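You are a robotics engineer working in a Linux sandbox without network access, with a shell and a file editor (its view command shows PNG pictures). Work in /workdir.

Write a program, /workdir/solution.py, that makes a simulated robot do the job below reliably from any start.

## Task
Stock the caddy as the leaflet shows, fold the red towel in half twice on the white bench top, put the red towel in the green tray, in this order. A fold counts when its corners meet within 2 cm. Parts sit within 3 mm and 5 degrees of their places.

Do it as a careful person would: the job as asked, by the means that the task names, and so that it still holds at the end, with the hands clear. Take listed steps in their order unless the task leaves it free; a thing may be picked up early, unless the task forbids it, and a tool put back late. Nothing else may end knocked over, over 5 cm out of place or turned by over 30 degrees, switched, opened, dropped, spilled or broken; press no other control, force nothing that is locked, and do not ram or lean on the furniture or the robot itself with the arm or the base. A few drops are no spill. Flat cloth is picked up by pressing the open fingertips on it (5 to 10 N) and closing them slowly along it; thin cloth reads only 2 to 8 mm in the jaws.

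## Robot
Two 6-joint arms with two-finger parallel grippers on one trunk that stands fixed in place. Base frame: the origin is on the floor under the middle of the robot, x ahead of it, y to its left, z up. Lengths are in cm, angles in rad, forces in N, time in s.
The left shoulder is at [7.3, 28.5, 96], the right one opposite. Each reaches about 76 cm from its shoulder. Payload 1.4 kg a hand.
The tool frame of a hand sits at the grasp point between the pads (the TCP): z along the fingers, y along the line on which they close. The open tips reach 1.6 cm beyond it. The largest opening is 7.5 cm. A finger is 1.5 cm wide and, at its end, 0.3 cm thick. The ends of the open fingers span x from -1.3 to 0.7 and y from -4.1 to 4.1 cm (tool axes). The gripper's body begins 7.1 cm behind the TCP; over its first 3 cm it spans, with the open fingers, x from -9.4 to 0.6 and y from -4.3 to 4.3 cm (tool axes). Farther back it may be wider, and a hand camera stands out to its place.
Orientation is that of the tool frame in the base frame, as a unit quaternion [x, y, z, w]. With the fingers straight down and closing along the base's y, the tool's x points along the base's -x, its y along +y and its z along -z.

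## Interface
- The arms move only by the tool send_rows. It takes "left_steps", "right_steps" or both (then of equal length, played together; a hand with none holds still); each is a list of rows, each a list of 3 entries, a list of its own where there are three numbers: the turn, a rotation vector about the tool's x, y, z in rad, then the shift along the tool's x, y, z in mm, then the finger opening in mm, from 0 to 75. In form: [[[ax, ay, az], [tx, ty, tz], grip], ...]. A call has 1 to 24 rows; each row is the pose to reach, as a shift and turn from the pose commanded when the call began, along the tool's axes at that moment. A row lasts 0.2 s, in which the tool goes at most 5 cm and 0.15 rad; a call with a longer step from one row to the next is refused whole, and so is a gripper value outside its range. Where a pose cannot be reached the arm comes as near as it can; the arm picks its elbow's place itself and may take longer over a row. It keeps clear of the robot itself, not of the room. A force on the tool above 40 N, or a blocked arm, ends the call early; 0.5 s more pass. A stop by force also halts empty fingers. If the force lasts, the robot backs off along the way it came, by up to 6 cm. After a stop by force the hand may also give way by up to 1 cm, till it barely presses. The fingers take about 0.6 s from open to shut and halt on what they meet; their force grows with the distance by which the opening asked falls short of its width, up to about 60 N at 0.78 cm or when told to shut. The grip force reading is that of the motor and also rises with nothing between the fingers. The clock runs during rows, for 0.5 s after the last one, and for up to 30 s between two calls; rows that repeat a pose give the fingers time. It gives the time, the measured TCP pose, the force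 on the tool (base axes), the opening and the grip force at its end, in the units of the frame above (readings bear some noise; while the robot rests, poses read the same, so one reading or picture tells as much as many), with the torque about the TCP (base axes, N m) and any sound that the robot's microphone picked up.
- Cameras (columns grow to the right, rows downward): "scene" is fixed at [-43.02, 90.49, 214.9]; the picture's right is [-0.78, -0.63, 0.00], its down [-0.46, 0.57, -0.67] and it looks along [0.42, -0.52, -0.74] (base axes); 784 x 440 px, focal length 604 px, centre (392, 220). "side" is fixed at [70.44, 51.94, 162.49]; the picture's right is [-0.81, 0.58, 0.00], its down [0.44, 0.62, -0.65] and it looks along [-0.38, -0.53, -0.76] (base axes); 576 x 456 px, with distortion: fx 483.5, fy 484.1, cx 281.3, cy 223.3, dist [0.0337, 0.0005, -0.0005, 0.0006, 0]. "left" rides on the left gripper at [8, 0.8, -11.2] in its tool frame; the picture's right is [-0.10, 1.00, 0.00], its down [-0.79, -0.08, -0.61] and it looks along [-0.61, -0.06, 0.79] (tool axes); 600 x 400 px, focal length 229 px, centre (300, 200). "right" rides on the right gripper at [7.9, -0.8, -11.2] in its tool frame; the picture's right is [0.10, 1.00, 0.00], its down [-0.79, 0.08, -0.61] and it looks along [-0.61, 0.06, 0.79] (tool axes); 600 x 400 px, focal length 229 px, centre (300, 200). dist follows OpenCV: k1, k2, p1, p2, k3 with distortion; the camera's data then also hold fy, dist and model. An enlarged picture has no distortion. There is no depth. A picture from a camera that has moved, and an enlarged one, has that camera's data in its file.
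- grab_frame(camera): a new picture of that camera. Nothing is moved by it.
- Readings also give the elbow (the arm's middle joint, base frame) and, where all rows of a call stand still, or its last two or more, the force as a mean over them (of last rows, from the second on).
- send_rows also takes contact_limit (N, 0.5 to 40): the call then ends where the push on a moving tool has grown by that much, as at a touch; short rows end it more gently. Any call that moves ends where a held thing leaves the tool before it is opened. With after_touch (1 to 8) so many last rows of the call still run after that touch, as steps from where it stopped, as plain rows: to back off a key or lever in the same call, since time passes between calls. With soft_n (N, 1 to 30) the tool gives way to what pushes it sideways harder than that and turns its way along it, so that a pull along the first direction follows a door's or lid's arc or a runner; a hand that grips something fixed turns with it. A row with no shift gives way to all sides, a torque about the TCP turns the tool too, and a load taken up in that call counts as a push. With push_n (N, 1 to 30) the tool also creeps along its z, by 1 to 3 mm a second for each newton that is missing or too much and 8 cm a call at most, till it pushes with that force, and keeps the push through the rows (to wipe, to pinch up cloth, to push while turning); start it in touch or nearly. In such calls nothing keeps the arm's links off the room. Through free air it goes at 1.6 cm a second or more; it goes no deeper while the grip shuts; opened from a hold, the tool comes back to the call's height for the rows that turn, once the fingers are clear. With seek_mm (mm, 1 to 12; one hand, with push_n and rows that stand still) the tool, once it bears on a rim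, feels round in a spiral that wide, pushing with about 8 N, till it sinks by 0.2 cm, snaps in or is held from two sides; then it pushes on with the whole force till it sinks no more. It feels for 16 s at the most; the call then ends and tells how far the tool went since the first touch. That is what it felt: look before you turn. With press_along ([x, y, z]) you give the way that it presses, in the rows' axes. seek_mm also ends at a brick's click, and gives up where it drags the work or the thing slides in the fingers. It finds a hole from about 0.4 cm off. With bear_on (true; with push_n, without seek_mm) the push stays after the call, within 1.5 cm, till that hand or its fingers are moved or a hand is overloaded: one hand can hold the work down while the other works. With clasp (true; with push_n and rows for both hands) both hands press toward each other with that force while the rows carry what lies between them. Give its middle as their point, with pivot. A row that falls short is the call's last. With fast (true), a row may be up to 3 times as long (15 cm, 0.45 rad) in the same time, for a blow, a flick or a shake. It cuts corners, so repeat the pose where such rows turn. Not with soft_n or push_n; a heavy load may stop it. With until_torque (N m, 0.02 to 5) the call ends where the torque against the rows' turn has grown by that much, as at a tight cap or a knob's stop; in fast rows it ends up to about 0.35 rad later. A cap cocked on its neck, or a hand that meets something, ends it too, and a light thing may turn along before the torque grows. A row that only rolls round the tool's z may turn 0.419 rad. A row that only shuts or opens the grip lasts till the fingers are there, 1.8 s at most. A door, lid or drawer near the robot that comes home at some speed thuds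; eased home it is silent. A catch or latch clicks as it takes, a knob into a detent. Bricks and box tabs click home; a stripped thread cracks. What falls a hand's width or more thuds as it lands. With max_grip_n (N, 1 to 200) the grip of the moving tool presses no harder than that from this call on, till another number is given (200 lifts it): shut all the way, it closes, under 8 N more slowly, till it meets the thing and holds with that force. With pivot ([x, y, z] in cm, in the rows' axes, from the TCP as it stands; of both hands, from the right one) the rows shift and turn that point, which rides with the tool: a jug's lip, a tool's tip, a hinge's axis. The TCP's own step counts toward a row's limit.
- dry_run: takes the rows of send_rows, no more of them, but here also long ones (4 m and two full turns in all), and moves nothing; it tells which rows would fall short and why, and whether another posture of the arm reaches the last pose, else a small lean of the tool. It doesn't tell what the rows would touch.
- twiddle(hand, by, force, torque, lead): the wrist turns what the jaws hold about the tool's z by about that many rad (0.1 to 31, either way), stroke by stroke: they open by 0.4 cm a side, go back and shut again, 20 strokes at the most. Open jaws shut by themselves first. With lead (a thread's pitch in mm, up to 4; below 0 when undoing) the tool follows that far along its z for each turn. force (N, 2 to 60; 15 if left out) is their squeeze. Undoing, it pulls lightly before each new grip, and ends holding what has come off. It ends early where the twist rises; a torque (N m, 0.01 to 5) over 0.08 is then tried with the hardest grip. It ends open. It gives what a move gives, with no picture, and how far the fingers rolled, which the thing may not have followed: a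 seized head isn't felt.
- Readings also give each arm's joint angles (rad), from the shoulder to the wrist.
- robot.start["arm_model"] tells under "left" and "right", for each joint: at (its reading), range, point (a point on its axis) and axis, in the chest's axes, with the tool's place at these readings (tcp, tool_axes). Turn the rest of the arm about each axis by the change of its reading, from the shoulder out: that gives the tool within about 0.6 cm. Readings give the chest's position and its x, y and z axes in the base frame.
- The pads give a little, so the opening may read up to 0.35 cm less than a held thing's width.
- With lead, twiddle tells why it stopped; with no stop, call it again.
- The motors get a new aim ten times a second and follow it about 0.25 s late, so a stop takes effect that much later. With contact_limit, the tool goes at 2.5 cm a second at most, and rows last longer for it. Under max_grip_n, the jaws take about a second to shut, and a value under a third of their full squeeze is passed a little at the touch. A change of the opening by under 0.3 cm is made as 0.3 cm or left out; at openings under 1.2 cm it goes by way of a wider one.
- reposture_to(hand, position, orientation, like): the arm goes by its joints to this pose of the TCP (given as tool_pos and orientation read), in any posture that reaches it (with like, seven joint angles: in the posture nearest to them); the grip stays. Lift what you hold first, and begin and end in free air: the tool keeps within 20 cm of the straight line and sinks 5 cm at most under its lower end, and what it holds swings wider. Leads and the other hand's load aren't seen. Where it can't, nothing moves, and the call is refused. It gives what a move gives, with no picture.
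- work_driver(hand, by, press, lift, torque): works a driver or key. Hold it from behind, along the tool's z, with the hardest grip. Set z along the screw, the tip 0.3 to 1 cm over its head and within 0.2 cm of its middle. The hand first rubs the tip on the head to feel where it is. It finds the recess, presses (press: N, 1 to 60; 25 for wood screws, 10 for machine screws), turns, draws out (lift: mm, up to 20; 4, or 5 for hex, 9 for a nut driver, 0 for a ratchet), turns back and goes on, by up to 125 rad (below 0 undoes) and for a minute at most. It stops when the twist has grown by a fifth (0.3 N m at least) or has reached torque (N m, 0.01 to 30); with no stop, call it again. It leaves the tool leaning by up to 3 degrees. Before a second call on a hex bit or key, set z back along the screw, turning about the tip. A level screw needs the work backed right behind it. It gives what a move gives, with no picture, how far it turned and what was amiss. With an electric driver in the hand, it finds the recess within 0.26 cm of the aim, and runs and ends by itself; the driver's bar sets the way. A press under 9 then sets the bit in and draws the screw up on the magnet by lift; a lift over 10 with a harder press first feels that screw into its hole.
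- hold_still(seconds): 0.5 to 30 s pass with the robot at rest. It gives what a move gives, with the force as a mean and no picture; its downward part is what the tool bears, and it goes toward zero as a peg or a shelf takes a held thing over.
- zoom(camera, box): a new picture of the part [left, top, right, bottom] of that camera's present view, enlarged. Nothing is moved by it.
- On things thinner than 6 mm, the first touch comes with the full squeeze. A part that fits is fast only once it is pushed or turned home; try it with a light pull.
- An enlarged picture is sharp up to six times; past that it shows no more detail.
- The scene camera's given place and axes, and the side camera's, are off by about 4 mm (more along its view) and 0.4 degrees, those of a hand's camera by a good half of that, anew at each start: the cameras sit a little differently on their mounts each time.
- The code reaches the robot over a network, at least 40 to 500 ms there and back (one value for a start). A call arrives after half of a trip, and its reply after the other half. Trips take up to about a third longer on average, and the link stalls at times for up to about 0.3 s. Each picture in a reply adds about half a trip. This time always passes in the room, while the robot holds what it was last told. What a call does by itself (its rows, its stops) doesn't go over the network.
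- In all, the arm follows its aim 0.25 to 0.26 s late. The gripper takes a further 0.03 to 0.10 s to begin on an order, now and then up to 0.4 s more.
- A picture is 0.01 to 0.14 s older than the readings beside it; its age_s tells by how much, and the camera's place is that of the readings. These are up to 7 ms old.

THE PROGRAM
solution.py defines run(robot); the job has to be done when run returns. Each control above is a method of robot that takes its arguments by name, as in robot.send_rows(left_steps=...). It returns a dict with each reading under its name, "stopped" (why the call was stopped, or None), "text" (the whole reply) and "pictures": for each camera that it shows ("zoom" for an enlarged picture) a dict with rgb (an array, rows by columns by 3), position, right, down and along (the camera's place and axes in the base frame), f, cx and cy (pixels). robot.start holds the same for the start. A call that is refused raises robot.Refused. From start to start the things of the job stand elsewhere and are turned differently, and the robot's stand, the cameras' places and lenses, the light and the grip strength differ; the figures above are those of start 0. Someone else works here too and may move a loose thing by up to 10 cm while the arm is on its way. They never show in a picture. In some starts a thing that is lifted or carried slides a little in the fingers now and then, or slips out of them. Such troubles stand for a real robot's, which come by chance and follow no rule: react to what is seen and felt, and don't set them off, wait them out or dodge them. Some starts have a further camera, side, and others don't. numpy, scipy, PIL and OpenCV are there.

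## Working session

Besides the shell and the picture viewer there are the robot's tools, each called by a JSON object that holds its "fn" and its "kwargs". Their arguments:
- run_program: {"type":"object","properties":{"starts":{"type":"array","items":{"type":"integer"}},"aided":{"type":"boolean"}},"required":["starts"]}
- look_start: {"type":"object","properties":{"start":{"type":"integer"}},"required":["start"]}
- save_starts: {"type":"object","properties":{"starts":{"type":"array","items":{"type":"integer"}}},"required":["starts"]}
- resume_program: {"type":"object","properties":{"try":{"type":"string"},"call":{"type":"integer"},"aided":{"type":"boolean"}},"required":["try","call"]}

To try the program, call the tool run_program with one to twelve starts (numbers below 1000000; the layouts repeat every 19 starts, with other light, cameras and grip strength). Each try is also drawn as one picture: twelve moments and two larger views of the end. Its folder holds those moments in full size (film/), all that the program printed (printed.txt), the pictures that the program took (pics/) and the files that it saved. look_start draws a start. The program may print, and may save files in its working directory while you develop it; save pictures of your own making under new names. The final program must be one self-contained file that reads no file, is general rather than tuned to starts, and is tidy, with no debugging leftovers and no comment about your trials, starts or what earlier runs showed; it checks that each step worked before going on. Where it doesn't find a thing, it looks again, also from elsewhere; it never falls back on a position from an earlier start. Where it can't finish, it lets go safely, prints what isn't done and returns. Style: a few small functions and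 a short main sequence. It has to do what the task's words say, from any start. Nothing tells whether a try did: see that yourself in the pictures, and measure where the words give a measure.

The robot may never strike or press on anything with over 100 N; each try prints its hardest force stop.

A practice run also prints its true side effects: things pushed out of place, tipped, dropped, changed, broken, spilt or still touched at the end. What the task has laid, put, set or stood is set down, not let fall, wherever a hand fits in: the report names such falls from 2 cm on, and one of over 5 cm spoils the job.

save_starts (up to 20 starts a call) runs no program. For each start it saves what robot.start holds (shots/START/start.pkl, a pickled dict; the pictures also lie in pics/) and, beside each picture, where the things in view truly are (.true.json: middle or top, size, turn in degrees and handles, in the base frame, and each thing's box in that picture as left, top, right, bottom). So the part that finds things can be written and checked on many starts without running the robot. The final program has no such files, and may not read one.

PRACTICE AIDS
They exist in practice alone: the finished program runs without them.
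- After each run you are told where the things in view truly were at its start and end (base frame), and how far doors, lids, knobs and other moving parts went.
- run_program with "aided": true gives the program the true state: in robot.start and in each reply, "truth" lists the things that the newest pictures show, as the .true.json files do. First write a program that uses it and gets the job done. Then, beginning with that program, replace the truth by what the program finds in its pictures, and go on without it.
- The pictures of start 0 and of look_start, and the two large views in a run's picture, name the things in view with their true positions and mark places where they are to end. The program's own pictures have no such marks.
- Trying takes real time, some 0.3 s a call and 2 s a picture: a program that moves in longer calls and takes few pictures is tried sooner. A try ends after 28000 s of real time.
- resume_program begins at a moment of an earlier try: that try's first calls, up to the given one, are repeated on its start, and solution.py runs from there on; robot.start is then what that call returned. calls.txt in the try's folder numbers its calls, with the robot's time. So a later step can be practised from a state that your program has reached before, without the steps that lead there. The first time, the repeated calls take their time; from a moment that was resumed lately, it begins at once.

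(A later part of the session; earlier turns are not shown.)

{"fn": "run_program", "kwargs": {"starts": [170,154,153,157,162,161,165,168,169,159,152,167], "aided": true}}

```text
start 170: the program ran to its end; ended at 1107 s after 652 calls; force stops 0; side effects: none; picture: runs/024_start170/film.png
truly, at the start (base frame, cm): signal horn middle [35.5, -13.9, 80.2], turned 36.0 degrees; sun lotion bottle middle [28.3, -29.0, 80.0], turned -43.0 degrees; sting spray can middle [19.9, -27.5, 79.4], turned 101.0 degrees; lesson wax block middle [21.9, -47.6, 76.7], turned -13.0 degrees; lesson wax block middle [39.0, -49.3, 76.7], turned -134.0 degrees; face zinc stick middle [25.2, -20.4, 77.5], turned 116.0 degrees; face zinc stick middle [23.0, -56.3, 77.5], turned -60.0 degrees; face zinc stick middle [28.0, -41.5, 77.5], turned 35.0 degrees; face zinc stick middle [21.7, -15.3, 77.5], turned 23.0 degrees; red towel middle [34.1, 9.0, 75.9], its own corners [[22.1, 9.0, 74.3], [36.6, 13.9, 74.3], [48.4, 10.4, 76.9], [27.1, -5.3, 74.3]], 34% lying open; white bench top top [51.6, 7.0, 74.0], turned -90.0 degrees; green tray top [34.6, 43.0, 74.4], turned -90.0 degrees; lesson caddy middle [43.1, -30.5, 75.5], turned -90.0 degrees
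truly, at the end (base frame, cm): signal horn middle [49.2, -23.4, 81.0], turned 66.0 degrees; sun lotion bottle middle [49.2, -30.4, 80.8], turned -43.0 degrees; sting spray can middle [49.2, -37.5, 80.2], turned 52.0 degrees; lesson wax block middle [42.8, -25.4, 77.5], turned -90.0 degrees; lesson wax block middle [43.0, -35.4, 77.5], turned 91.0 degrees; face zinc stick middle [37.2, -22.3, 78.3], turned 105.0 degrees; face zinc stick middle [37.2, -27.7, 78.3], turned 90.0 degrees; face zinc stick middle [37.2, -33.1, 78.3], turned 134.0 degrees; face zinc stick middle [37.1, -38.5, 78.3], turned -27.0 degrees; red towel middle [34.1, 0.3, 75.3], its own corners [[41.2, 10.0, 76.2], [39.3, 7.7, 77.4], [42.4, 9.5, 74.3], [43.3, 9.0, 74.3]], 27% lying open; white bench top top [51.6, 7.0, 74.0], turned -90.0 degrees; green tray top [34.6, 43.0, 74.4], turned -90.0 degrees; green tray middle [34.6, 43.0, 76.0], turned -90.0 degrees; lesson caddy middle [43.1, -30.5, 75.5], turned -90.0 degrees
Not done: putting the towel in the tray; the towel is not folded.

start 154: the program ran to its end; ended at 2156 s after 1200 calls; force stops 0; side effects: none; picture: runs/024_start154/film.png
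truly, at the start (base frame, cm): signal horn middle [48.0, -41.0, 80.2], turned -2.0 degrees; sun lotion bottle middle [49.1, -34.8, 80.0], turned -102.0 degrees; sting spray can middle [47.1, -13.6, 79.4], turned 85.0 degrees; lesson wax block middle [39.2, -48.1, 76.7], turned -73.0 degrees; lesson wax block middle [39.2, -31.9, 76.7], turned -6.0 degrees; face zinc stick middle [62.1, -49.0, 77.5], turned -98.0 degrees; face zinc stick middle [55.6, -39.8, 77.5], turned -78.0 degrees; face zinc stick middle [45.9, -5.2, 77.5], turned 143.0 degrees; face zinc stick middle [49.4, -23.3, 77.5], turned 12.0 degrees; red towel middle [55.2, 14.5, 75.9], its own corners [[46.8, 23.9, 74.3], [59.9, 18.4, 74.3], [68.4, 6.9, 76.8], [41.1, 3.7, 74.3]], 37% lying open; white bench top top [71.6, 12.0, 74.0], turned -90.0 degrees; green tray top [54.6, 48.0, 74.4], turned -90.0 degrees
truly, at the end (base frame, cm): signal horn middle [68.8, -18.5, 81.0], turned -10.0 degrees; sun lotion bottle middle [68.9, -25.4, 80.8], turned -55.0 degrees; sting spray can middle [68.9, -32.5, 80.2], turned 65.0 degrees; lesson wax block middle [62.7, -20.4, 77.5], turned 90.0 degrees; lesson wax block middle [62.7, -30.4, 77.5], turned 90.0 degrees; face zinc stick middle [56.8, -17.5, 78.3], turned -21.0 degrees; face zinc stick middle [56.9, -22.9, 78.3], turned -19.0 degrees; face zinc stick middle [56.9, -28.2, 78.3], turned 163.0 degrees; face zinc stick middle [57.0, -33.7, 78.3], turned 2.0 degrees; red towel middle [45.0, -2.2, 76.1], its own corners [[52.4, 1.5, 78.6], [48.6, -5.5, 79.3], [52.3, -4.0, 74.3], [46.4, -3.5, 74.2]], 23% lying open; white bench top top [71.6, 12.0, 74.0], turned -90.0 degrees; green tray top [54.0, 44.6, 74.4], turned -84.0 degrees; green tray middle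 [54.0, 44.6, 76.0], turned -84.0 degrees
Not done: folding the towel, putting the towel in the tray; the towel is not folded.

start 153: the program ran to its end; ended at 1439 s after 948 calls; force stops 0; side effects: none; picture: runs/024_start153/film.png
truly, at the start (base frame, cm): signal horn middle [31.9, -45.5, 80.2], turned -39.0 degrees; sun lotion bottle middle [21.0, -13.1, 80.0], turned 42.0 degrees; sting spray can middle [34.0, -18.1, 79.4], turned -81.0 degrees; lesson wax block middle [27.1, -26.3, 76.7], turned 146.0 degrees; lesson wax block middle [41.7, -40.7, 76.7], turned 179.0 degrees; face zinc stick middle [33.5, -11.1, 77.5], turned -97.0 degrees; face zinc stick middle [28.3, -39.0, 77.5], turned -172.0 degrees; face zinc stick middle [27.7, -13.0, 77.5], turned -64.0 degrees; face zinc stick middle [35.7, -31.1, 77.5], turned -92.0 degrees; red towel middle [42.1, 13.9, 75.9], its own corners [[30.0, 15.1, 74.3], [43.8, 19.6, 74.3], [55.7, 18.1, 77.5], [38.6, -2.9, 74.3]], 35% lying open; white bench top top [56.6, 12.0, 74.0], turned -90.0 degrees; green tray top [39.6, 48.0, 74.4], turned -90.0 degrees; lesson caddy middle [48.1, -25.5, 75.5], turned -90.0 degrees
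truly, at the end (base frame, cm): signal horn middle [54.2, -18.4, 81.0], turned 51.0 degrees; sun lotion bottle middle [54.2, -25.5, 80.8], turned 42.0 degrees; sting spray can middle [54.2, -32.4, 80.2], turned -100.0 degrees; lesson wax block middle [48.0, -20.4, 77.5], turned -90.0 degrees; lesson wax block middle [47.9, -30.4, 77.5], turned 90.0 degrees; face zinc stick middle [42.2, -17.3, 78.3], turned -87.0 degrees; face zinc stick middle [42.2, -22.7, 78.3], turned -62.0 degrees; face zinc stick middle [42.1, -28.2, 78.3], turned -66.0 degrees; face zinc stick middle [42.2, -33.6, 78.3], turned -102.0 degrees; red towel middle [40.2, 14.5, 74.6], its own corners [[48.3, 34.8, 74.3], [44.9, 35.6, 74.5], [46.1, -5.9, 74.3], [46.7, -6.8, 74.8]], 53% lying open; white bench top top [56.6, 12.0, 74.0], turned -90.0 degrees; green tray top [39.7, 48.5, 74.4], turned -91.0 degrees; green tray middle [39.7, 48.5, 76.0], turned -91.0 degrees; lesson caddy middle [48.1, -25.5, 75.5], turned -90.0 degrees
Not done: folding the towel, putting the towel in the tray; the towel is not folded.

start 157: the program ran to its end; ended at 736 s after 426 calls; force stops 0; side effects: none; picture: runs/024_start157/film.png
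truly, at the start (base frame, cm): signal horn middle [38.7, -37.9, 80.2], turned -164.0 degrees; sun lotion bottle middle [38.5, -25.9, 80.0], turned 5.0 degrees; sting spray can middle [44.7, -14.1, 79.4], turned 69.0 degrees; lesson wax block middle [30.8, -43.3, 76.7], turned 36.0 degrees; lesson wax block middle [35.2, -52.4, 76.7], turned 139.0 degrees; face zinc stick middle [49.6, -49.6, 77.5], turned -108.0 degrees; face zinc stick middle [33.3, -15.6, 77.5], turned -74.0 degrees; face zinc stick middle [27.7, -24.2, 77.5], turned 27.0 degrees; face zinc stick middle [32.7, -25.5, 77.5], turned 79.0 degrees; red towel middle [43.8, 1.0, 75.9], its own corners [[32.8, 6.3, 74.3], [47.3, 5.9, 74.3], [58.4, -0.4, 76.7], [34.2, -13.5, 74.3]], 35% lying open; white bench top top [61.6, 7.0, 74.0], turned -90.0 degrees; green tray top [44.6, 43.0, 74.4], turned -90.0 degrees; lesson caddy middle [53.1, -30.5, 75.5], turned -90.0 degrees
truly, at the end (base frame, cm): signal horn middle [59.2, -23.4, 81.0], turned -93.0 degrees; sun lotion bottle middle [59.2, -30.5, 80.8], turned -8.0 degrees; sting spray can middle [59.2, -37.5, 80.2], turned 39.0 degrees; lesson wax block middle [52.8, -25.6, 77.5], turned -90.0 degrees; lesson wax block middle [52.9, -35.5, 77.5], turned 90.0 degrees; face zinc stick middle [47.2, -22.5, 78.3], turned -29.0 degrees; face zinc stick middle [47.2, -27.9, 78.3], turned -43.0 degrees; face zinc stick middle [47.2, -33.1, 78.3], turned 27.0 degrees; face zinc stick middle [47.2, -38.5, 78.3], turned 59.0 degrees; red towel middle [45.1, 43.1, 75.6], its own corners [[35.0, 49.5, 74.7], [34.8, 50.6, 75.5], [34.8, 50.0, 76.1], [36.1, 49.9, 76.9]], 27% lying open; white bench top top [61.6, 7.0, 74.0], turned -90.0 degrees; green tray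 top [44.6, 43.0, 74.4], turned -90.0 degrees; green tray middle [44.6, 43.0, 76.0], turned -90.0 degrees; lesson caddy middle [53.1, -30.5, 75.5], turned -90.0 degrees
Done: the caddy is stocked and the towel lies folded in the tray.

start 162: the program ran to its end; ended at 1049 s after 646 calls; force stops 0; side effects: none; picture: runs/024_start162/film.png
truly, at the start (base frame, cm): signal horn middle [28.8, -60.0, 80.2], turned 28.0 degrees; sun lotion bottle middle [52.1, -59.4, 80.0], turned -19.0 degrees; sting spray can middle [50.1, -20.1, 79.4], turned 22.0 degrees; lesson wax block middle [38.3, -58.1, 76.7], turned 125.0 degrees; lesson wax block middle [40.2, -19.9, 76.7], turned -178.0 degrees; face zinc stick middle [39.7, -37.2, 77.5], turned -103.0 degrees; face zinc stick middle [30.4, -12.8, 77.5], turned 3.0 degrees; face zinc stick middle [37.6, -25.9, 77.5], turned 154.0 degrees; face zinc stick middle [29.7, -37.1, 77.5], turned -138.0 degrees; red towel middle [44.1, 6.2, 75.9], its own corners [[32.1, 8.4, 74.3], [46.2, 11.6, 74.3], [58.4, 8.9, 76.7], [38.8, -9.6, 74.3]], 34% lying open; white bench top top [61.6, 2.0, 74.0], turned -90.0 degrees; green tray top [44.6, 38.0, 74.4], turned -90.0 degrees; lesson caddy middle [53.1, -35.5, 75.5], turned -90.0 degrees; green tray middle [44.6, 38.0, 76.0], turned -90.0 degrees
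truly, at the end (base frame, cm): signal horn middle [59.2, -28.6, 81.0], turned 48.0 degrees; sun lotion bottle middle [59.2, -35.4, 80.8], turned -18.0 degrees; sting spray can middle [59.2, -42.6, 80.2], turned 2.0 degrees; lesson wax block middle [53.0, -30.5, 77.5], turned 90.0 degrees; lesson wax block middle [53.0, -40.6, 77.5], turned 90.0 degrees; face zinc stick middle [47.2, -27.3, 78.3], turned -33.0 degrees; face zinc stick middle [47.2, -32.7, 78.3], turned 13.0 degrees; face zinc stick middle [47.2, -38.1, 78.3], turned 84.0 degrees; face zinc stick middle [47.2, -43.5, 78.3], turned -128.0 degrees; red towel middle [39.2, -11.9, 76.3], its own corners [[45.1, -12.9, 74.3], [45.1, -14.4, 74.3], [53.0, -16.2, 74.9], [49.5, -15.0, 74.9]], 23% lying open; white bench top top [61.6, 2.0, 74.0], turned -90.0 degrees; green tray top [44.6, 38.0, 74.4], turned -90.0 degrees; green tray middle [44.6, 38.0, 76.0], turned -90.0 degrees; lesson caddy middle [53.1, -35.5, 75.5], turned -90.0 degrees
Not done: putting the towel in the tray; the towel is not folded.

start 161: the program ran to its end; ended at 985 s after 740 calls; force stops 0; side effects: none; picture: runs/024_start161/film.png
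truly, at the start (base frame, cm): signal horn middle [38.7, -54.1, 80.2], turned -73.0 degrees; sun lotion bottle middle [44.3, -31.6, 80.0], turned -82.0 degrees; sting spray can middle [50.0, -12.8, 79.4], turned 165.0 degrees; lesson wax block middle [41.9, -38.0, 76.7], turned 168.0 degrees; lesson wax block middle [31.9, -51.6, 76.7], turned 93.0 degrees; face zinc stick middle [36.2, -12.0, 77.5], turned -86.0 degrees; face zinc stick middle [34.7, -39.4, 77.5], turned 97.0 degrees; face zinc stick middle [35.2, -21.0, 77.5], turned -105.0 degrees; face zinc stick middle [44.3, -44.9, 77.5], turned 17.0 degrees; red towel middle [56.5, 1.9, 75.9], its own corners [[45.3, 7.5, 74.3], [59.9, 6.4, 74.3], [71.1, -0.8, 76.7], [46.1, -11.1, 74.9]], 34% lying open; white bench top top [66.6, 7.0, 74.0], turned -90.0 degrees; green tray top [49.6, 43.0, 74.4], turned -90.0 degrees; lesson caddy middle [58.1, -30.5, 75.5], turned -90.0 degrees
truly, at the end (base frame, cm): signal horn middle [64.0, -23.4, 81.0], turned -83.0 degrees; sun lotion bottle middle [64.2, -30.4, 80.8], turned -81.0 degrees; sting spray can middle [64.2, -37.4, 80.2], turned 146.0 degrees; lesson wax block middle [57.8, -25.6, 77.5], turned -90.0 degrees; lesson wax block middle [57.9, -35.4, 77.5], turned 90.0 degrees; face zinc stick middle [52.2, -22.3, 78.3], turned -66.0 degrees; face zinc stick middle [52.2, -27.7, 78.3], turned 167.0 degrees; face zinc stick middle [52.2, -33.1, 78.3], turned -75.0 degrees; face zinc stick middle [52.2, -38.6, 78.3], turned 27.0 degrees; red towel middle [49.1, 18.9, 75.4], its own corners [[48.7, 26.8, 74.3], [44.8, 23.3, 74.3], [41.3, 16.5, 74.5], [35.3, 19.2, 75.1]], 30% lying open; white bench top top [66.6, 7.0, 74.0], turned -90.0 degrees; green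 tray top [49.6, 43.0, 74.4], turned -90.0 degrees; green tray middle [49.6, 43.0, 76.0], turned -90.0 degrees; lesson caddy middle [58.1, -30.5, 75.5], turned -90.0 degrees
Not done: putting the towel in the tray; the towel is not folded.

start 165: the program ran to its end; ended at 719 s after 486 calls; force stops 0; side effects: none; picture: runs/024_start165/film.png
truly, at the start (base frame, cm): signal horn middle [28.4, -21.9, 80.2], turned 80.0 degrees; sun lotion bottle middle [40.6, -50.0, 80.0], turned 112.0 degrees; sting spray can middle [23.3, -49.1, 79.4], turned 105.0 degrees; lesson wax block middle [32.1, -54.2, 76.7], turned -138.0 degrees; lesson wax block middle [33.5, -30.5, 76.7], turned -112.0 degrees; face zinc stick middle [34.5, -19.9, 77.5], turned -171.0 degrees; face zinc stick middle [34.4, -43.9, 77.5], turned -170.0 degrees; face zinc stick middle [49.9, -11.2, 77.5], turned 149.0 degrees; face zinc stick middle [33.0, -13.4, 77.5], turned -106.0 degrees; red towel middle [43.4, 8.2, 75.9], its own corners [[35.5, 17.6, 74.3], [48.5, 12.0, 74.4], [56.2, 0.2, 77.5], [28.7, -2.1, 74.3]], 37% lying open; white bench top top [56.6, 7.0, 74.0], turned -90.0 degrees; green tray top [39.6, 43.0, 74.4], turned -90.0 degrees; lesson caddy middle [48.1, -30.5, 75.5], turned -90.0 degrees; leaflet middle [75.2, -34.3, 87.3], turned -96.0 degrees
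truly, at the end (base frame, cm): signal horn middle [54.1, -23.5, 81.0], turned 100.0 degrees; sun lotion bottle middle [54.2, -30.6, 80.8], turned 141.0 degrees; sting spray can middle [54.1, -37.4, 80.2], turned 175.0 degrees; lesson wax block middle [47.9, -25.6, 77.5], turned 90.0 degrees; lesson wax block middle [47.8, -35.6, 77.5], turned 90.0 degrees; face zinc stick middle [42.1, -22.3, 78.3], turned -131.0 degrees; face zinc stick middle [42.2, -27.8, 78.3], turned -90.0 degrees; face zinc stick middle [42.1, -33.1, 78.3], turned 179.0 degrees; face zinc stick middle [42.2, -38.6, 78.3], turned -166.0 degrees; red towel middle [39.0, 43.6, 75.7], its own corners [[28.4, 49.4, 74.7], [28.2, 50.3, 75.3], [28.5, 50.1, 75.8], [30.4, 50.5, 76.5]], 25% lying open; white bench top top [56.6, 7.0, 74.0], turned -90.0 degrees; green tray top [39.6, 43.0, 74.4], turned -90.0 degrees; green tray middle [39.6, 43.0, 76.0], turned -90.0 degrees; lesson caddy middle [48.1, -30.5, 75.5], turned -90.0 degrees
Done: the caddy is stocked and the towel lies folded in the tray.

start 168: the program ran to its end; ended at 1084 s after 679 calls; force stops 0; side effects: none; picture: runs/024_start168/film.png
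truly, at the start (base frame, cm): signal horn middle [51.3, -45.5, 80.2], turned 0.0 degrees; sun lotion bottle middle [32.7, -38.0, 80.0], turned -171.0 degrees; sting spray can middle [26.2, -16.4, 79.4], turned 91.0 degrees; lesson wax block middle [27.7, -54.2, 76.7], turned 116.0 degrees; lesson wax block middle [43.6, -16.1, 76.7], turned -176.0 degrees; face zinc stick middle [27.1, -33.9, 77.5], turned -180.0 degrees; face zinc stick middle [35.8, -52.7, 77.5], turned -111.0 degrees; face zinc stick middle [41.2, -47.2, 77.5], turned -166.0 degrees; face zinc stick middle [33.7, -16.4, 77.5], turned 13.0 degrees; red towel middle [36.2, 9.1, 75.9], its own corners [[24.1, 11.3, 74.3], [38.2, 14.6, 74.3], [50.6, 11.7, 76.8], [30.8, -6.9, 74.3]], 35% lying open; white bench top top [56.6, 7.0, 74.0], turned -90.0 degrees; green tray top [39.6, 43.0, 74.4], turned -90.0 degrees; lesson caddy middle [48.1, -30.5, 75.5], turned -90.0 degrees
truly, at the end (base frame, cm): signal horn middle [54.1, -23.4, 81.0], turned 80.0 degrees; sun lotion bottle middle [54.2, -30.5, 80.8], turned -151.0 degrees; sting spray can middle [54.2, -37.5, 80.2], turned 31.0 degrees; lesson wax block middle [47.9, -25.4, 77.5], turned -89.0 degrees; lesson wax block middle [47.9, -35.5, 77.5], turned 90.0 degrees; face zinc stick middle [42.2, -22.3, 78.3], turned -81.0 degrees; face zinc stick middle [42.2, -27.7, 78.3], turned -21.0 degrees; face zinc stick middle [42.2, -33.2, 78.3], turned -87.0 degrees; face zinc stick middle [42.2, -38.6, 78.3], turned -28.0 degrees; red towel middle [33.8, 7.6, 75.3], its own corners [[49.9, -6.3, 74.6], [27.1, -13.3, 76.2], [38.1, 25.0, 74.5], [38.2, 18.4, 74.8]], 42% lying open; white bench top top [56.6, 7.0, 74.0], turned -90.0 degrees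; green tray top [39.6, 43.0, 74.4], turned -90.0 degrees; green tray middle [39.6, 43.0, 76.0], turned -90.0 degrees; lesson caddy middle [48.1, -30.5, 75.5], turned -90.0 degrees
Not done: putting the towel in the tray; the towel is not folded.

start 169: the program ran to its end; ended at 715 s after 422 calls; force stops 0; side effects: none; picture: runs/024_start169/film.png
truly, at the start (base frame, cm): signal horn middle [35.2, -17.7, 80.2], turned -174.0 degrees; sun lotion bottle middle [38.5, -33.1, 80.0], turned 54.0 degrees; sting spray can middle [29.7, -41.1, 79.4], turned 66.0 degrees; lesson wax block middle [31.2, -61.4, 76.7], turned -56.0 degrees; lesson wax block middle [38.1, -50.7, 76.7], turned -170.0 degrees; face zinc stick middle [31.3, -31.1, 77.5], turned 13.0 degrees; face zinc stick middle [38.9, -59.4, 77.5], turned -51.0 degrees; face zinc stick middle [41.7, -17.2, 77.5], turned -68.0 degrees; face zinc stick middle [29.2, -18.4, 77.5], turned 169.0 degrees; red towel middle [43.0, -0.4, 76.0], its own corners [[32.6, 4.9, 74.3], [47.3, 4.3, 74.3], [57.7, -2.6, 75.5], [33.1, -12.4, 74.3]], 34% lying open; white bench top top [61.6, 2.0, 74.0], turned -90.0 degrees; green tray top [44.6, 38.0, 74.4], turned -90.0 degrees; lesson caddy middle [53.1, -35.5, 75.5], turned -90.0 degrees
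truly, at the end (base frame, cm): signal horn middle [59.2, -28.4, 81.0], turned -134.0 degrees; sun lotion bottle middle [59.2, -35.5, 80.8], turned 53.0 degrees; sting spray can middle [59.2, -42.5, 80.2], turned 96.0 degrees; lesson wax block middle [52.8, -30.5, 77.5], turned -89.0 degrees; lesson wax block middle [53.0, -40.4, 77.5], turned 90.0 degrees; face zinc stick middle [47.1, -27.5, 78.3], turned 63.0 degrees; face zinc stick middle [47.2, -32.7, 78.3], turned 29.0 degrees; face zinc stick middle [47.2, -38.3, 78.3], turned -158.0 degrees; face zinc stick middle [47.1, -43.6, 78.3], turned 109.0 degrees; red towel middle [44.1, 38.4, 75.6], its own corners [[34.5, 44.9, 74.7], [33.9, 45.8, 75.4], [33.6, 45.1, 76.0], [35.3, 45.6, 76.6]], 26% lying open; white bench top top [61.6, 2.0, 74.0], turned -90.0 degrees; green tray top [44.6, 38.0, 74.4], turned -90.0 degrees; green tray middle [44.6, 38.0, 76.0], turned -90.0 degrees; lesson caddy middle [53.1, -35.5, 75.5], turned -90.0 degrees
Done: the caddy is stocked and the towel lies folded in the tray.

start 159: the program ran to its end; ended at 892 s after 649 calls; force stops 0; side effects: none; picture: runs/024_start159/film.png
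truly, at the start (base frame, cm): signal horn middle [27.5, -32.1, 80.2], turned -82.0 degrees; sun lotion bottle middle [25.0, -56.0, 80.0], turned 168.0 degrees; sting spray can middle [32.9, -12.7, 79.4], turned 54.0 degrees; lesson wax block middle [43.5, -47.1, 76.7], turned 180.0 degrees; lesson wax block middle [29.0, -45.0, 76.7], turned -90.0 degrees; face zinc stick middle [38.2, -56.7, 77.5], turned -64.0 degrees; face zinc stick middle [42.7, -10.5, 77.5], turned 8.0 degrees; face zinc stick middle [32.9, -36.7, 77.5], turned -6.0 degrees; face zinc stick middle [34.0, -31.5, 77.5], turned -72.0 degrees; red towel middle [37.6, 8.1, 75.9], its own corners [[25.4, 10.2, 74.3], [39.5, 13.5, 74.3], [51.8, 11.1, 76.9], [32.7, -7.9, 74.3]], 35% lying open; white bench top top [56.6, 7.0, 74.0], turned -90.0 degrees; green tray top [39.6, 43.0, 74.4], turned -90.0 degrees; lesson caddy middle [48.1, -30.5, 75.5], turned -90.0 degrees
truly, at the end (base frame, cm): signal horn middle [54.0, -23.5, 81.0], turned -61.0 degrees; sun lotion bottle middle [54.2, -30.4, 80.8], turned -102.0 degrees; sting spray can middle [54.2, -37.4, 80.2], turned 14.0 degrees; lesson wax block middle [47.8, -25.5, 77.5], turned 90.0 degrees; lesson wax block middle [47.9, -35.5, 77.5], turned -90.0 degrees; face zinc stick middle [42.2, -22.3, 78.3], turned 75.0 degrees; face zinc stick middle [42.1, -27.7, 78.3], turned 27.0 degrees; face zinc stick middle [42.2, -33.3, 78.3], turned -66.0 degrees; face zinc stick middle [42.2, -38.5, 78.3], turned -122.0 degrees; red towel middle [39.3, 19.3, 75.7], its own corners [[39.7, 19.4, 74.3], [56.8, 21.5, 74.3], [48.6, 16.2, 77.2], [46.4, 20.2, 76.7]], 27% lying open; white bench top top [56.6, 7.0, 74.0], turned -90.0 degrees; green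 tray top [39.6, 43.0, 74.4], turned -90.0 degrees; green tray middle [39.6, 43.0, 76.0], turned -90.0 degrees; lesson caddy middle [48.1, -30.5, 75.5], turned -90.0 degrees
Not done: putting the towel in the tray; the towel is not folded.

start 152: the program ran to its end; ended at 1088 s after 635 calls; force stops 0; side effects: none; picture: runs/024_start152/film.png
truly, at the start (base frame, cm): signal horn middle [30.0, -32.8, 80.2], turned 179.0 degrees; sun lotion bottle middle [25.6, -50.3, 80.0], turned -160.0 degrees; sting spray can middle [26.9, -41.4, 79.4], turned -7.0 degrees; lesson wax block middle [27.7, -61.5, 76.7], turned -65.0 degrees; lesson wax block middle [34.0, -41.8, 76.7], turned 98.0 degrees; face zinc stick middle [46.4, -61.5, 77.5], turned 45.0 degrees; face zinc stick middle [42.3, -55.6, 77.5], turned -101.0 degrees; face zinc stick middle [32.7, -23.3, 77.5], turned 30.0 degrees; face zinc stick middle [28.1, -11.9, 77.5], turned -30.0 degrees; red towel middle [45.8, -2.7, 75.9], its own corners [[34.5, 2.8, 74.3], [49.3, 1.8, 74.3], [60.0, -5.5, 77.5], [35.0, -15.9, 74.3]], 35% lying open; white bench top top [56.6, -3.0, 74.0], turned -90.0 degrees; green tray top [39.6, 33.0, 74.4], turned -90.0 degrees; lesson caddy middle [48.1, -40.5, 75.5], turned -90.0 degrees
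truly, at the end (base frame, cm): signal horn middle [54.2, -33.4, 81.0], turned -111.0 degrees; sun lotion bottle middle [54.2, -40.5, 80.8], turned -128.0 degrees; sting spray can middle [54.2, -47.4, 80.2], turned 43.0 degrees; lesson wax block middle [47.9, -35.6, 77.5], turned -90.0 degrees; lesson wax block middle [47.9, -45.5, 77.5], turned 90.0 degrees; face zinc stick middle [42.2, -32.3, 78.3], turned 135.0 degrees; face zinc stick middle [42.2, -37.9, 78.3], turned -141.0 degrees; face zinc stick middle [42.2, -43.3, 78.3], turned -48.0 degrees; face zinc stick middle [42.2, -48.7, 78.3], turned -99.0 degrees; red towel middle [39.9, 33.5, 75.7], its own corners [[30.4, 40.5, 74.7], [31.3, 39.1, 74.7], [30.8, 40.6, 76.8], [29.2, 40.9, 75.1]], 25% lying open; white bench top top [56.6, -3.0, 74.0], turned -90.0 degrees; green tray top [39.6, 33.0, 74.4], turned -90.0 degrees; green tray middle [39.6, 33.0, 76.0], turned -90.0 degrees; lesson caddy middle [48.1, -40.5, 75.5], turned -90.0 degrees
Done: the caddy is stocked and the towel lies folded in the tray.

start 167: the program ran to its end; ended at 1031 s after 676 calls; force stops 0; side effects: none; picture: runs/024_start167/film.png
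truly, at the start (base frame, cm): signal horn middle [57.0, -63.2, 80.2], turned -17.0 degrees; sun lotion bottle middle [35.2, -32.7, 80.0], turned -14.0 degrees; sting spray can middle [35.6, -14.5, 79.4], turned 152.0 degrees; lesson wax block middle [36.3, -60.8, 76.7], turned 34.0 degrees; lesson wax block middle [36.0, -50.8, 76.7], turned 144.0 degrees; face zinc stick middle [39.8, -26.4, 77.5], turned 78.0 degrees; face zinc stick middle [45.7, -47.6, 77.5], turned -92.0 degrees; face zinc stick middle [54.3, -21.0, 77.5], turned 85.0 degrees; face zinc stick middle [38.8, -39.4, 77.5], turned 140.0 degrees; red towel middle [53.0, 1.1, 75.9], its own corners [[43.6, 9.2, 74.3], [57.8, 4.8, 74.5], [66.7, -5.2, 76.5], [40.0, -9.5, 74.3]], 36% lying open; white bench top top [66.6, -3.0, 74.0], turned -90.0 degrees; green tray top [49.6, 33.0, 74.4], turned -90.0 degrees; lesson caddy middle [58.1, -40.5, 75.5], turned -90.0 degrees
truly, at the end (base frame, cm): signal horn middle [64.2, -33.4, 81.0], turned -26.0 degrees; sun lotion bottle middle [64.2, -40.4, 80.8], turned -15.0 degrees; sting spray can middle [64.2, -47.4, 80.2], turned 102.0 degrees; lesson wax block middle [58.0, -35.4, 77.5], turned 90.0 degrees; lesson wax block middle [58.0, -45.5, 77.5], turned -90.0 degrees; face zinc stick middle [52.1, -32.3, 78.3], turned 118.0 degrees; face zinc stick middle [52.1, -37.9, 78.3], turned -132.0 degrees; face zinc stick middle [52.2, -43.3, 78.3], turned 5.0 degrees; face zinc stick middle [52.0, -48.5, 78.3], turned 140.0 degrees; red towel middle [51.5, 32.3, 75.7], its own corners [[41.6, 41.0, 75.7], [42.7, 40.5, 77.1], [43.4, 39.0, 74.7], [43.0, 40.4, 74.8]], 27% lying open; white bench top top [66.6, -3.0, 74.0], turned -90.0 degrees; green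 tray top [49.6, 33.0, 74.4], turned -90.0 degrees; green tray middle [49.6, 33.0, 76.0], turned -90.0 degrees; lesson caddy middle [58.1, -40.5, 75.5], turned -90.0 degrees
Done: the caddy is stocked and the towel lies folded in the tray.
```

```bash
cd /workdir; for d in runs/024_*; do echo "== $d"; grep -E "\] (layout|F1|F2|R |END|FAIL|STOP|> )" $d/log.txt | sed -E 's/ w [0-9.]+ [0-9.]+ .*//; s/F1 \{.*\}/F1/; s/\[([0-9]+) [0-9]+ p[0-9]+\]/\1/; s/> relay.*/>relay/; s/layout ([0-9]+) \{.grip.: ([0-9.]+).*width.: ([0-9.]+), .open.: ([0-9.]+).*last.: (-[0-9]+), .second.*/L\1 g\2 w\3 o\4 l\5/' | cut -c1-120 | tr '\n' ';' | sed 's/> //g' | cut -c1-1500; echo; done
```

```text
== runs/024_start152
43 L0 g9.3 w35.5 o5.8 l-12;403 spread;460 STOP stopped in row 19 (right hand): the held thing left the tool; the commanded pose is now the measured one;460 FAIL spread stopped in row 19 (right hand): the held thing left the tool; the commanded pose is now the measured one;486 spread;512 FAIL spread the fingers hold no cloth;522 spread;565 STOP stopped in row 3 (left hand): the held thing left the tool; the commanded pose is now the measured one;598 spread;651 FAIL spread the fingers hold no cloth;669 spread;746 spread;820 fold_open;847 STOP stopped in row 6 (right hand): the held thing left the tool; the commanded pose is now the measured one;874 F1 [-0.6 -0.3 -0.5] [-1.1 -0.2 -1. ];877 fold_strip;915 F2 2.3 (1.0 0.1 0.8) (0.4 -0.2 0.3) (-1.1 -0.8 2.9) (-0.2 1.0 1.5) dT [-1.35  0.15];918 >relay;978 R 1.9 5.8 -12 (0.5 0.4 0.4) (-0.8 -0.6 0.3) (-0.1 -0.6 2.7) (0.3 0.9 0.9) yaw -87.4 [16.04 21.32];978 lay_in_tray;1086 END 2.8 (-0.0 0.2 0.7) (0.9 -1.2 0.7) (0.4 0.3 2.8) (-1.2 0.6 1.1) K [-9.27  7.22];

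== runs/024_start153
30 L1 g11.0 w35.5 o7.0 l-28;296 spread;362 spread;415 fold_open;446 F1 [ 3.8 -1.1  0. ] [ 0.9 -0.8  0.1];449 fold_strip;466 FAIL fold_strip the strip does not lie straight;481 spread;542 spread;602 spread;624 FAIL spread the fingers hold no cloth;633 spread;656 FAIL spread the fingers hold no cloth;665 spread;722 spread;745 STOP stopped in row 4 (right hand): the held thing left the tool; the commanded pose is now the measured one;745 FAIL spread the fingers hold no cloth;754 spread;817 spread;886 spread;913 FAIL spread the towel's corner is not where it was;923 spread;942 FAIL spread the towel's corner is not where it was;954 spread;1019 spread;1036 STOP stopped in row 5 (right hand): the held thing left the tool; the commanded pose is now the measured one;1049 FAIL spread the towel's corner is not where it was;1059 spread;1063 FAIL spread the towel's corner is not where it was;1068 spread;1091 FAIL spread the towel's corner is not where it was;1101 fetch;1139 spread;1197 STOP stopped in row 3 (right hand): the arm was blocked; the commanded pose is now the measured one;1197 FAIL spread stopped in row 3 (right hand): the arm was blocked; the commanded pose is now the measured one;1209 spread;1276 spread;1339 spread;1401 fold_open;1436 F1 [-3.4  0.8  0.2] [-0.6  0.9 -0.5];

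== runs/024_start154
47 L2 g9.3 w36.3 o7.0 l-28;452 STOP stopped in row 6 (right hand): the held thing left the tool; the commanded pose is now the measured one;735 spread;793 STOP stopped in row 8 (right hand): the held thing left the tool; the commanded pose is now the measured one;793 FAIL spread stopped in row 8 (right hand): the held thing left the tool; the commanded pose is now the measured one;813 spread;864 FAIL spread the fingers hold no cloth;899 spread;949 FAIL spread the fingers hold no cloth;982 fetch;1025 spread;1060 FAIL spread the way is blocked;1092 spread;1125 FAIL spread the way is blocked;1156 spread;1212 FAIL spread the way is blocked;1218 STOP stopped in row 22 (right hand): the arm was blocked; the commanded pose is now the measured one;1230 fetch;1276 spread;1309 FAIL spread the towel's corner is not where it was;1346 spread;1376 FAIL spread the towel's corner is not where it was;1408 spread;1441 FAIL spread the towel's corner is not where it was;1457 fetch;1505 spread;1524 STOP stopped in row 5 (right hand): the held thing left the tool; the commanded pose is now the measured one;1543 FAIL spread the way is blocked;1550 STOP stopped in row 2 (left hand): the arm was blocked (arm near the other arm); the commanded pose is now the meas;1575 spread;1596 FAIL spread the fingers hold no cloth;1610 spread;1631 FAIL spread the fingers hold no cloth;1644 fetch;1660 STOP stopped in row 3 (left hand): the held thing left the tool; the commanded pose is now the measured one;1698 sp

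== runs/024_start157
44 L5 g7.3 w36.3 o5.8 l-28;483 spread;556 fold_open;594 F1 [ 0.9 -0.7  1. ] [ 0.8 -0.3  0.3];597 fold_strip;634 F2 2.5 (0.0 0.9 0.3) (0.8 0.1 1.3) (0.2 0.4 2.1) (-1.1 -1.3 2.4) dT [-0.85 -0.95];637 >relay;680 R 1.9 5.8 -28 (-0.3 0.6 0.3) (0.6 0.3 1.3) (0.0 0.3 2.0) (-0.4 -1.2 2.5) yaw 87.8 [15.63 20.97];680 lay_in_tray;734 END 1.5 (-0.2 -0.5 0.7) (-0.4 0.6 1.5) (-0.4 0.0 2.1) (0.9 -0.1 2.9) K [-9.29  7.09];

== runs/024_start159
30 L7 g7.3 w36.3 o5.8 l-12;319 spread;375 fold_open;407 F1 [ 1.8 -1.3  1. ] [-0.3 -1.   0.3];410 fold_strip;439 F2 3.3 (0.1 0.6 0.3) (1.8 -0.9 1.2) (-0.7 1.3 2.0) (-1.2 -1.1 2.6) dT [-1.9   0.25];441 >relay;472 R 3.1 5.8 -12 (0.2 0.3 0.3) (1.8 -0.5 1.2) (-0.9 1.0 1.9) (-1.0 -0.8 2.2) yaw 88.4 [16.5  21.46];472 fetch;483 STOP stopped in row 2 (right hand): the held thing left the tool; the commanded pose is now the measured one;510 spread;544 FAIL spread the way is blocked;566 spread;595 FAIL spread the way is blocked;618 spread;640 FAIL spread the fingers hold no cloth;652 fetch;683 spread;711 FAIL spread the way is blocked;721 spread;777 STOP stopped in row 5 (left hand): the arm was blocked; the commanded pose is now the measured one;777 FAIL spread stopped in row 5 (left hand): the arm was blocked; the commanded pose is now the measured one;784 spread;797 STOP stopped in row 2 (right hand): the held thing left the tool; the commanded pose is now the measured one;819 STOP stopped in row 3 (left hand): the held thing left the tool; the commanded pose is now the measured one;840 STOP stopped in row 3 (right hand): the arm was blocked; the commanded pose is now the measured one;840 FAIL spread stopped in row 3 (right hand): the arm was blocked; the commanded pose is now the measured one;861 fetch;

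== runs/024_start161
39 L9 g11.0 w36.3 o5.8 l-28;60 STOP stopped in row 7 (right hand): the held thing left the tool; the commanded pose is now the measured one;408 spread;442 STOP stopped in row 2 (left hand): the held thing left the tool; the commanded pose is now the measured one;472 fold_open;502 F1 [ 0.6 -0.4  0.9] [ 1.  -0.   0.2];505 fold_strip;535 F2 1.7 (0.2 0.4 0.6) (0.8 -0.1 1.4) (-0.3 0.7 2.0) (-0.6 -1.0 2.3) dT [-0.95 -0.3 ];538 >relay;569 R 1.8 5.8 -28 (0.0 -0.0 0.4) (0.7 0.2 1.3) (-0.4 0.8 1.8) (-0.3 -1.0 2.2) yaw -90.0 [15.36 21.12];569 fetch;608 spread;632 FAIL spread the way is blocked;638 STOP stopped in row 1 (left hand): the arm was blocked (arm near the other arm); the commanded pose is now the meas;640 STOP stopped in row 1 (left hand): the arm was blocked (arm near the other arm); the commanded pose is now the meas;657 spread;685 FAIL spread the way is blocked;709 spread;734 FAIL spread the way is blocked;760 fetch;795 spread;832 FAIL spread the fingers hold no cloth;844 spread;881 FAIL spread the fingers hold no cloth;896 spread;931 FAIL spread the fingers hold no cloth;945 fetch;958 STOP stopped in row 2 (left hand): the held thing left the tool; the commanded pose is now the measured one;

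== runs/024_start162
41 L10 g9.3 w35.5 o5.8 l-28;454 spread;526 fold_open;561 F1 [ 1.  -0.4  0.9] [1.1 0.  0.2];564 fold_strip;598 F2 2.5 (-0.1 0.8 0.3) (0.8 0.3 1.2) (0.4 0.4 2.1) (-1.0 -1.5 2.5) dT [-0.64 -1.1 ];601 >relay;636 R 2.1 5.8 -28 (-0.3 0.3 0.3) (0.4 0.6 1.0) (0.3 0.3 1.7) (-0.5 -1.3 2.3) yaw -84.3 [15.87 21.35];636 fetch;650 STOP stopped in row 4 (right hand): the held thing left the tool; the commanded pose is now the measured one;678 spread;707 FAIL spread the way is blocked;733 spread;770 FAIL spread the way is blocked;806 spread;827 FAIL spread the fingers hold no cloth;843 fetch;884 spread;916 FAIL spread the way is blocked;942 spread;978 FAIL spread the way is blocked;1003 spread;1003 FAIL spread the stock is in the hand's way;1005 fetch;1020 STOP stopped in row 2 (right hand): the held thing left the tool; the commanded pose is now the measured one;

== runs/024_start165
47 L13 g7.3 w35.5 o7.0 l-12;367 spread;403 STOP stopped in row 4 (left hand): the held thing left the tool; the commanded pose is now the measured one;427 STOP stopped in row 13 (right hand): the held thing left the tool; the commanded pose is now the measured one;427 FAIL spread stopped in row 13 (right hand): the held thing left the tool; the commanded pose is now the measured one;437 spread;501 spread;562 fold_open;595 F1 [ 0.7 -0.7  1. ] [ 0.7 -0.3  0.4];598 fold_strip;631 F2 2.3 (-0.2 0.9 0.3) (0.5 0.1 1.1) (0.2 0.5 2.0) (-0.6 -1.4 2.2) dT [-0.35 -0.95];633 >relay;668 R 2.1 7.0 -12 (-0.6 0.5 0.3) (0.4 0.5 1.0) (0.2 0.4 1.6) (-0.0 -1.5 2.2) yaw 88.9 [15.61 21.19];668 lay_in_tray;717 END 2.3 (-0.5 -0.7 0.7) (-0.7 0.2 1.3) (-0.4 0.0 1.8) (1.5 0.4 2.5) K [-10.67   7.11];

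== runs/024_start167
39 L15 g11.0 w36.3 o5.8 l-12;413 spread;477 fold_open;508 F1 [ 0.7 -0.4  1.1] [1. 0. 0.];511 fold_strip;546 F2 2.3 (0.5 0.5 0.3) (1.1 0.0 1.2) (-0.7 0.7 2.2) (-0.9 -1.2 2.4) dT [-1.6  -0.51];548 >relay;582 R 2.4 5.8 -12 (0.4 -0.1 0.3) (1.0 0.5 1.0) (-0.8 0.8 1.8) (-0.6 -1.2 2.5) yaw -87.9 [15.92 21.43];582 fetch;622 spread;661 FAIL spread the fingers hold no cloth;671 spread;726 STOP stopped in row 4 (right hand): the held thing left the tool; the commanded pose is now the measured one;726 FAIL spread stopped in row 4 (right hand): the held thing left the tool; the commanded pose is now the measured one;742 spread;805 spread;872 fold_open;903 F1 [-0.4  0.4 -0.4] [-1.3 -0.  -0.2];906 fold_strip;938 F2 1.8 (0.2 1.2 1.8) (-0.4 -0.6 3.2) (-0.5 -0.3 0.3) (0.8 -0.3 0.6) dT [ 0.2 -0.6];941 lay_in_tray;1030 END 2.7 (-1.1 0.8 1.7) (0.0 0.3 3.1) (0.7 -1.2 0.7) (0.3 0.2 0.8) K [-7.09  7.13];

== runs/024_start168
34 L16 g9.3 w36.3 o7.0 l-12;360 spread;436 spread;499 fold_open;532 F1 [ 0.9 -0.4  0.9] [ 1.2 -0.2  0. ];534 fold_strip;566 F2 7.2 (0.8 1.9 0.4) (1.6 1.3 1.3) (0.8 0.6 2.2) (-3.2 -3.9 6.1) dT [-2.42 -3.29];569 >relay;607 R 3.2 7.0 -12 (-0.0 0.3 0.3) (1.3 0.2 1.2) (-0.4 1.4 1.6) (-0.8 -1.8 2.2) yaw 86.9 [15.98 21.34];607 fetch;642 spread;677 FAIL spread the way is blocked;687 spread;718 FAIL spread the way is blocked;726 spread;796 STOP stopped in row 13 (left hand): the arm was blocked; the commanded pose is now the measured one;796 FAIL spread stopped in row 13 (left hand): the arm was blocked; the commanded pose is now the measured one;805 fetch;841 spread;871 FAIL spread the towel's corner is not where it was;888 spread;954 spread;1011 spread;1054 STOP stopped in row 5 (left hand): the held thing left the tool; the commanded pose is now the measured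 one;

== runs/024_start169
44 L17 g11.0 w35.5 o7.0 l-12;469 spread;539 fold_open;579 F1 [ 0.8 -0.2  1. ] [1.1 0.2 0.1];582 fold_strip;618 F2 1.8 (-0.1 0.6 0.3) (0.6 0.3 1.2) (0.1 0.2 2.1) (-0.5 -1.2 2.6) dT [-0.4  -0.95];621 >relay;660 R 1.4 7.0 -12 (-0.4 -0.0 0.3) (0.6 0.3 1.0) (0.0 0.5 1.7) (-0.2 -0.8 2.3) yaw -90.0 [15.72 20.88];660 lay_in_tray;713 END 1.8 (0.2 -0.5 0.7) (-0.4 0.5 1.4) (-0.7 -0.2 2.0) (1.0 0.2 2.6) K [-10.22   7.39];

== runs/024_start170
38 L18 g7.3 w35.5 o7.0 l-28;376 spread;448 fold_open;484 F1 [ 1.9 -0.8  0.9] [ 0.5 -0.7  0.4];487 fold_strip;522 F2 2.6 (-0.5 1.0 0.3) (1.3 -0.0 1.2) (0.2 0.5 2.0) (-0.9 -1.4 2.1) dT [-0.75 -0.95];524 >relay;565 R 1.8 7.0 -28 (-0.7 0.5 0.3) (0.8 0.2 1.2) (0.1 0.4 1.8) (-0.2 -1.2 2.1) yaw 88.4 [15.88 21.42];565 fetch;579 STOP stopped in row 2 (right hand): the held thing left the tool; the commanded pose is now the measured one;606 spread;620 STOP stopped in row 3 (right hand): the held thing left the tool; the commanded pose is now the measured one;668 FAIL spread the way is blocked;673 STOP stopped in row 22 (left hand): the arm was blocked; the commanded pose is now the measured one;682 spread;743 spread;807 spread;881 spread;946 spread;1020 fold_open;1038 STOP stopped in row 7 (right hand): the held thing left the tool; the commanded pose is now the measured one;1065 F1 [-1.8  1.7 -0.1] [-0.9  0.3  0.1];1068 fold_strip;1102 F2 4.2 (-0.3 1.0 2.2) (-2.3 -1.3 3.4) (0.9 0.4 0.3) (1.7 -0.1 0.3) dT [2.6 0.4];
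```

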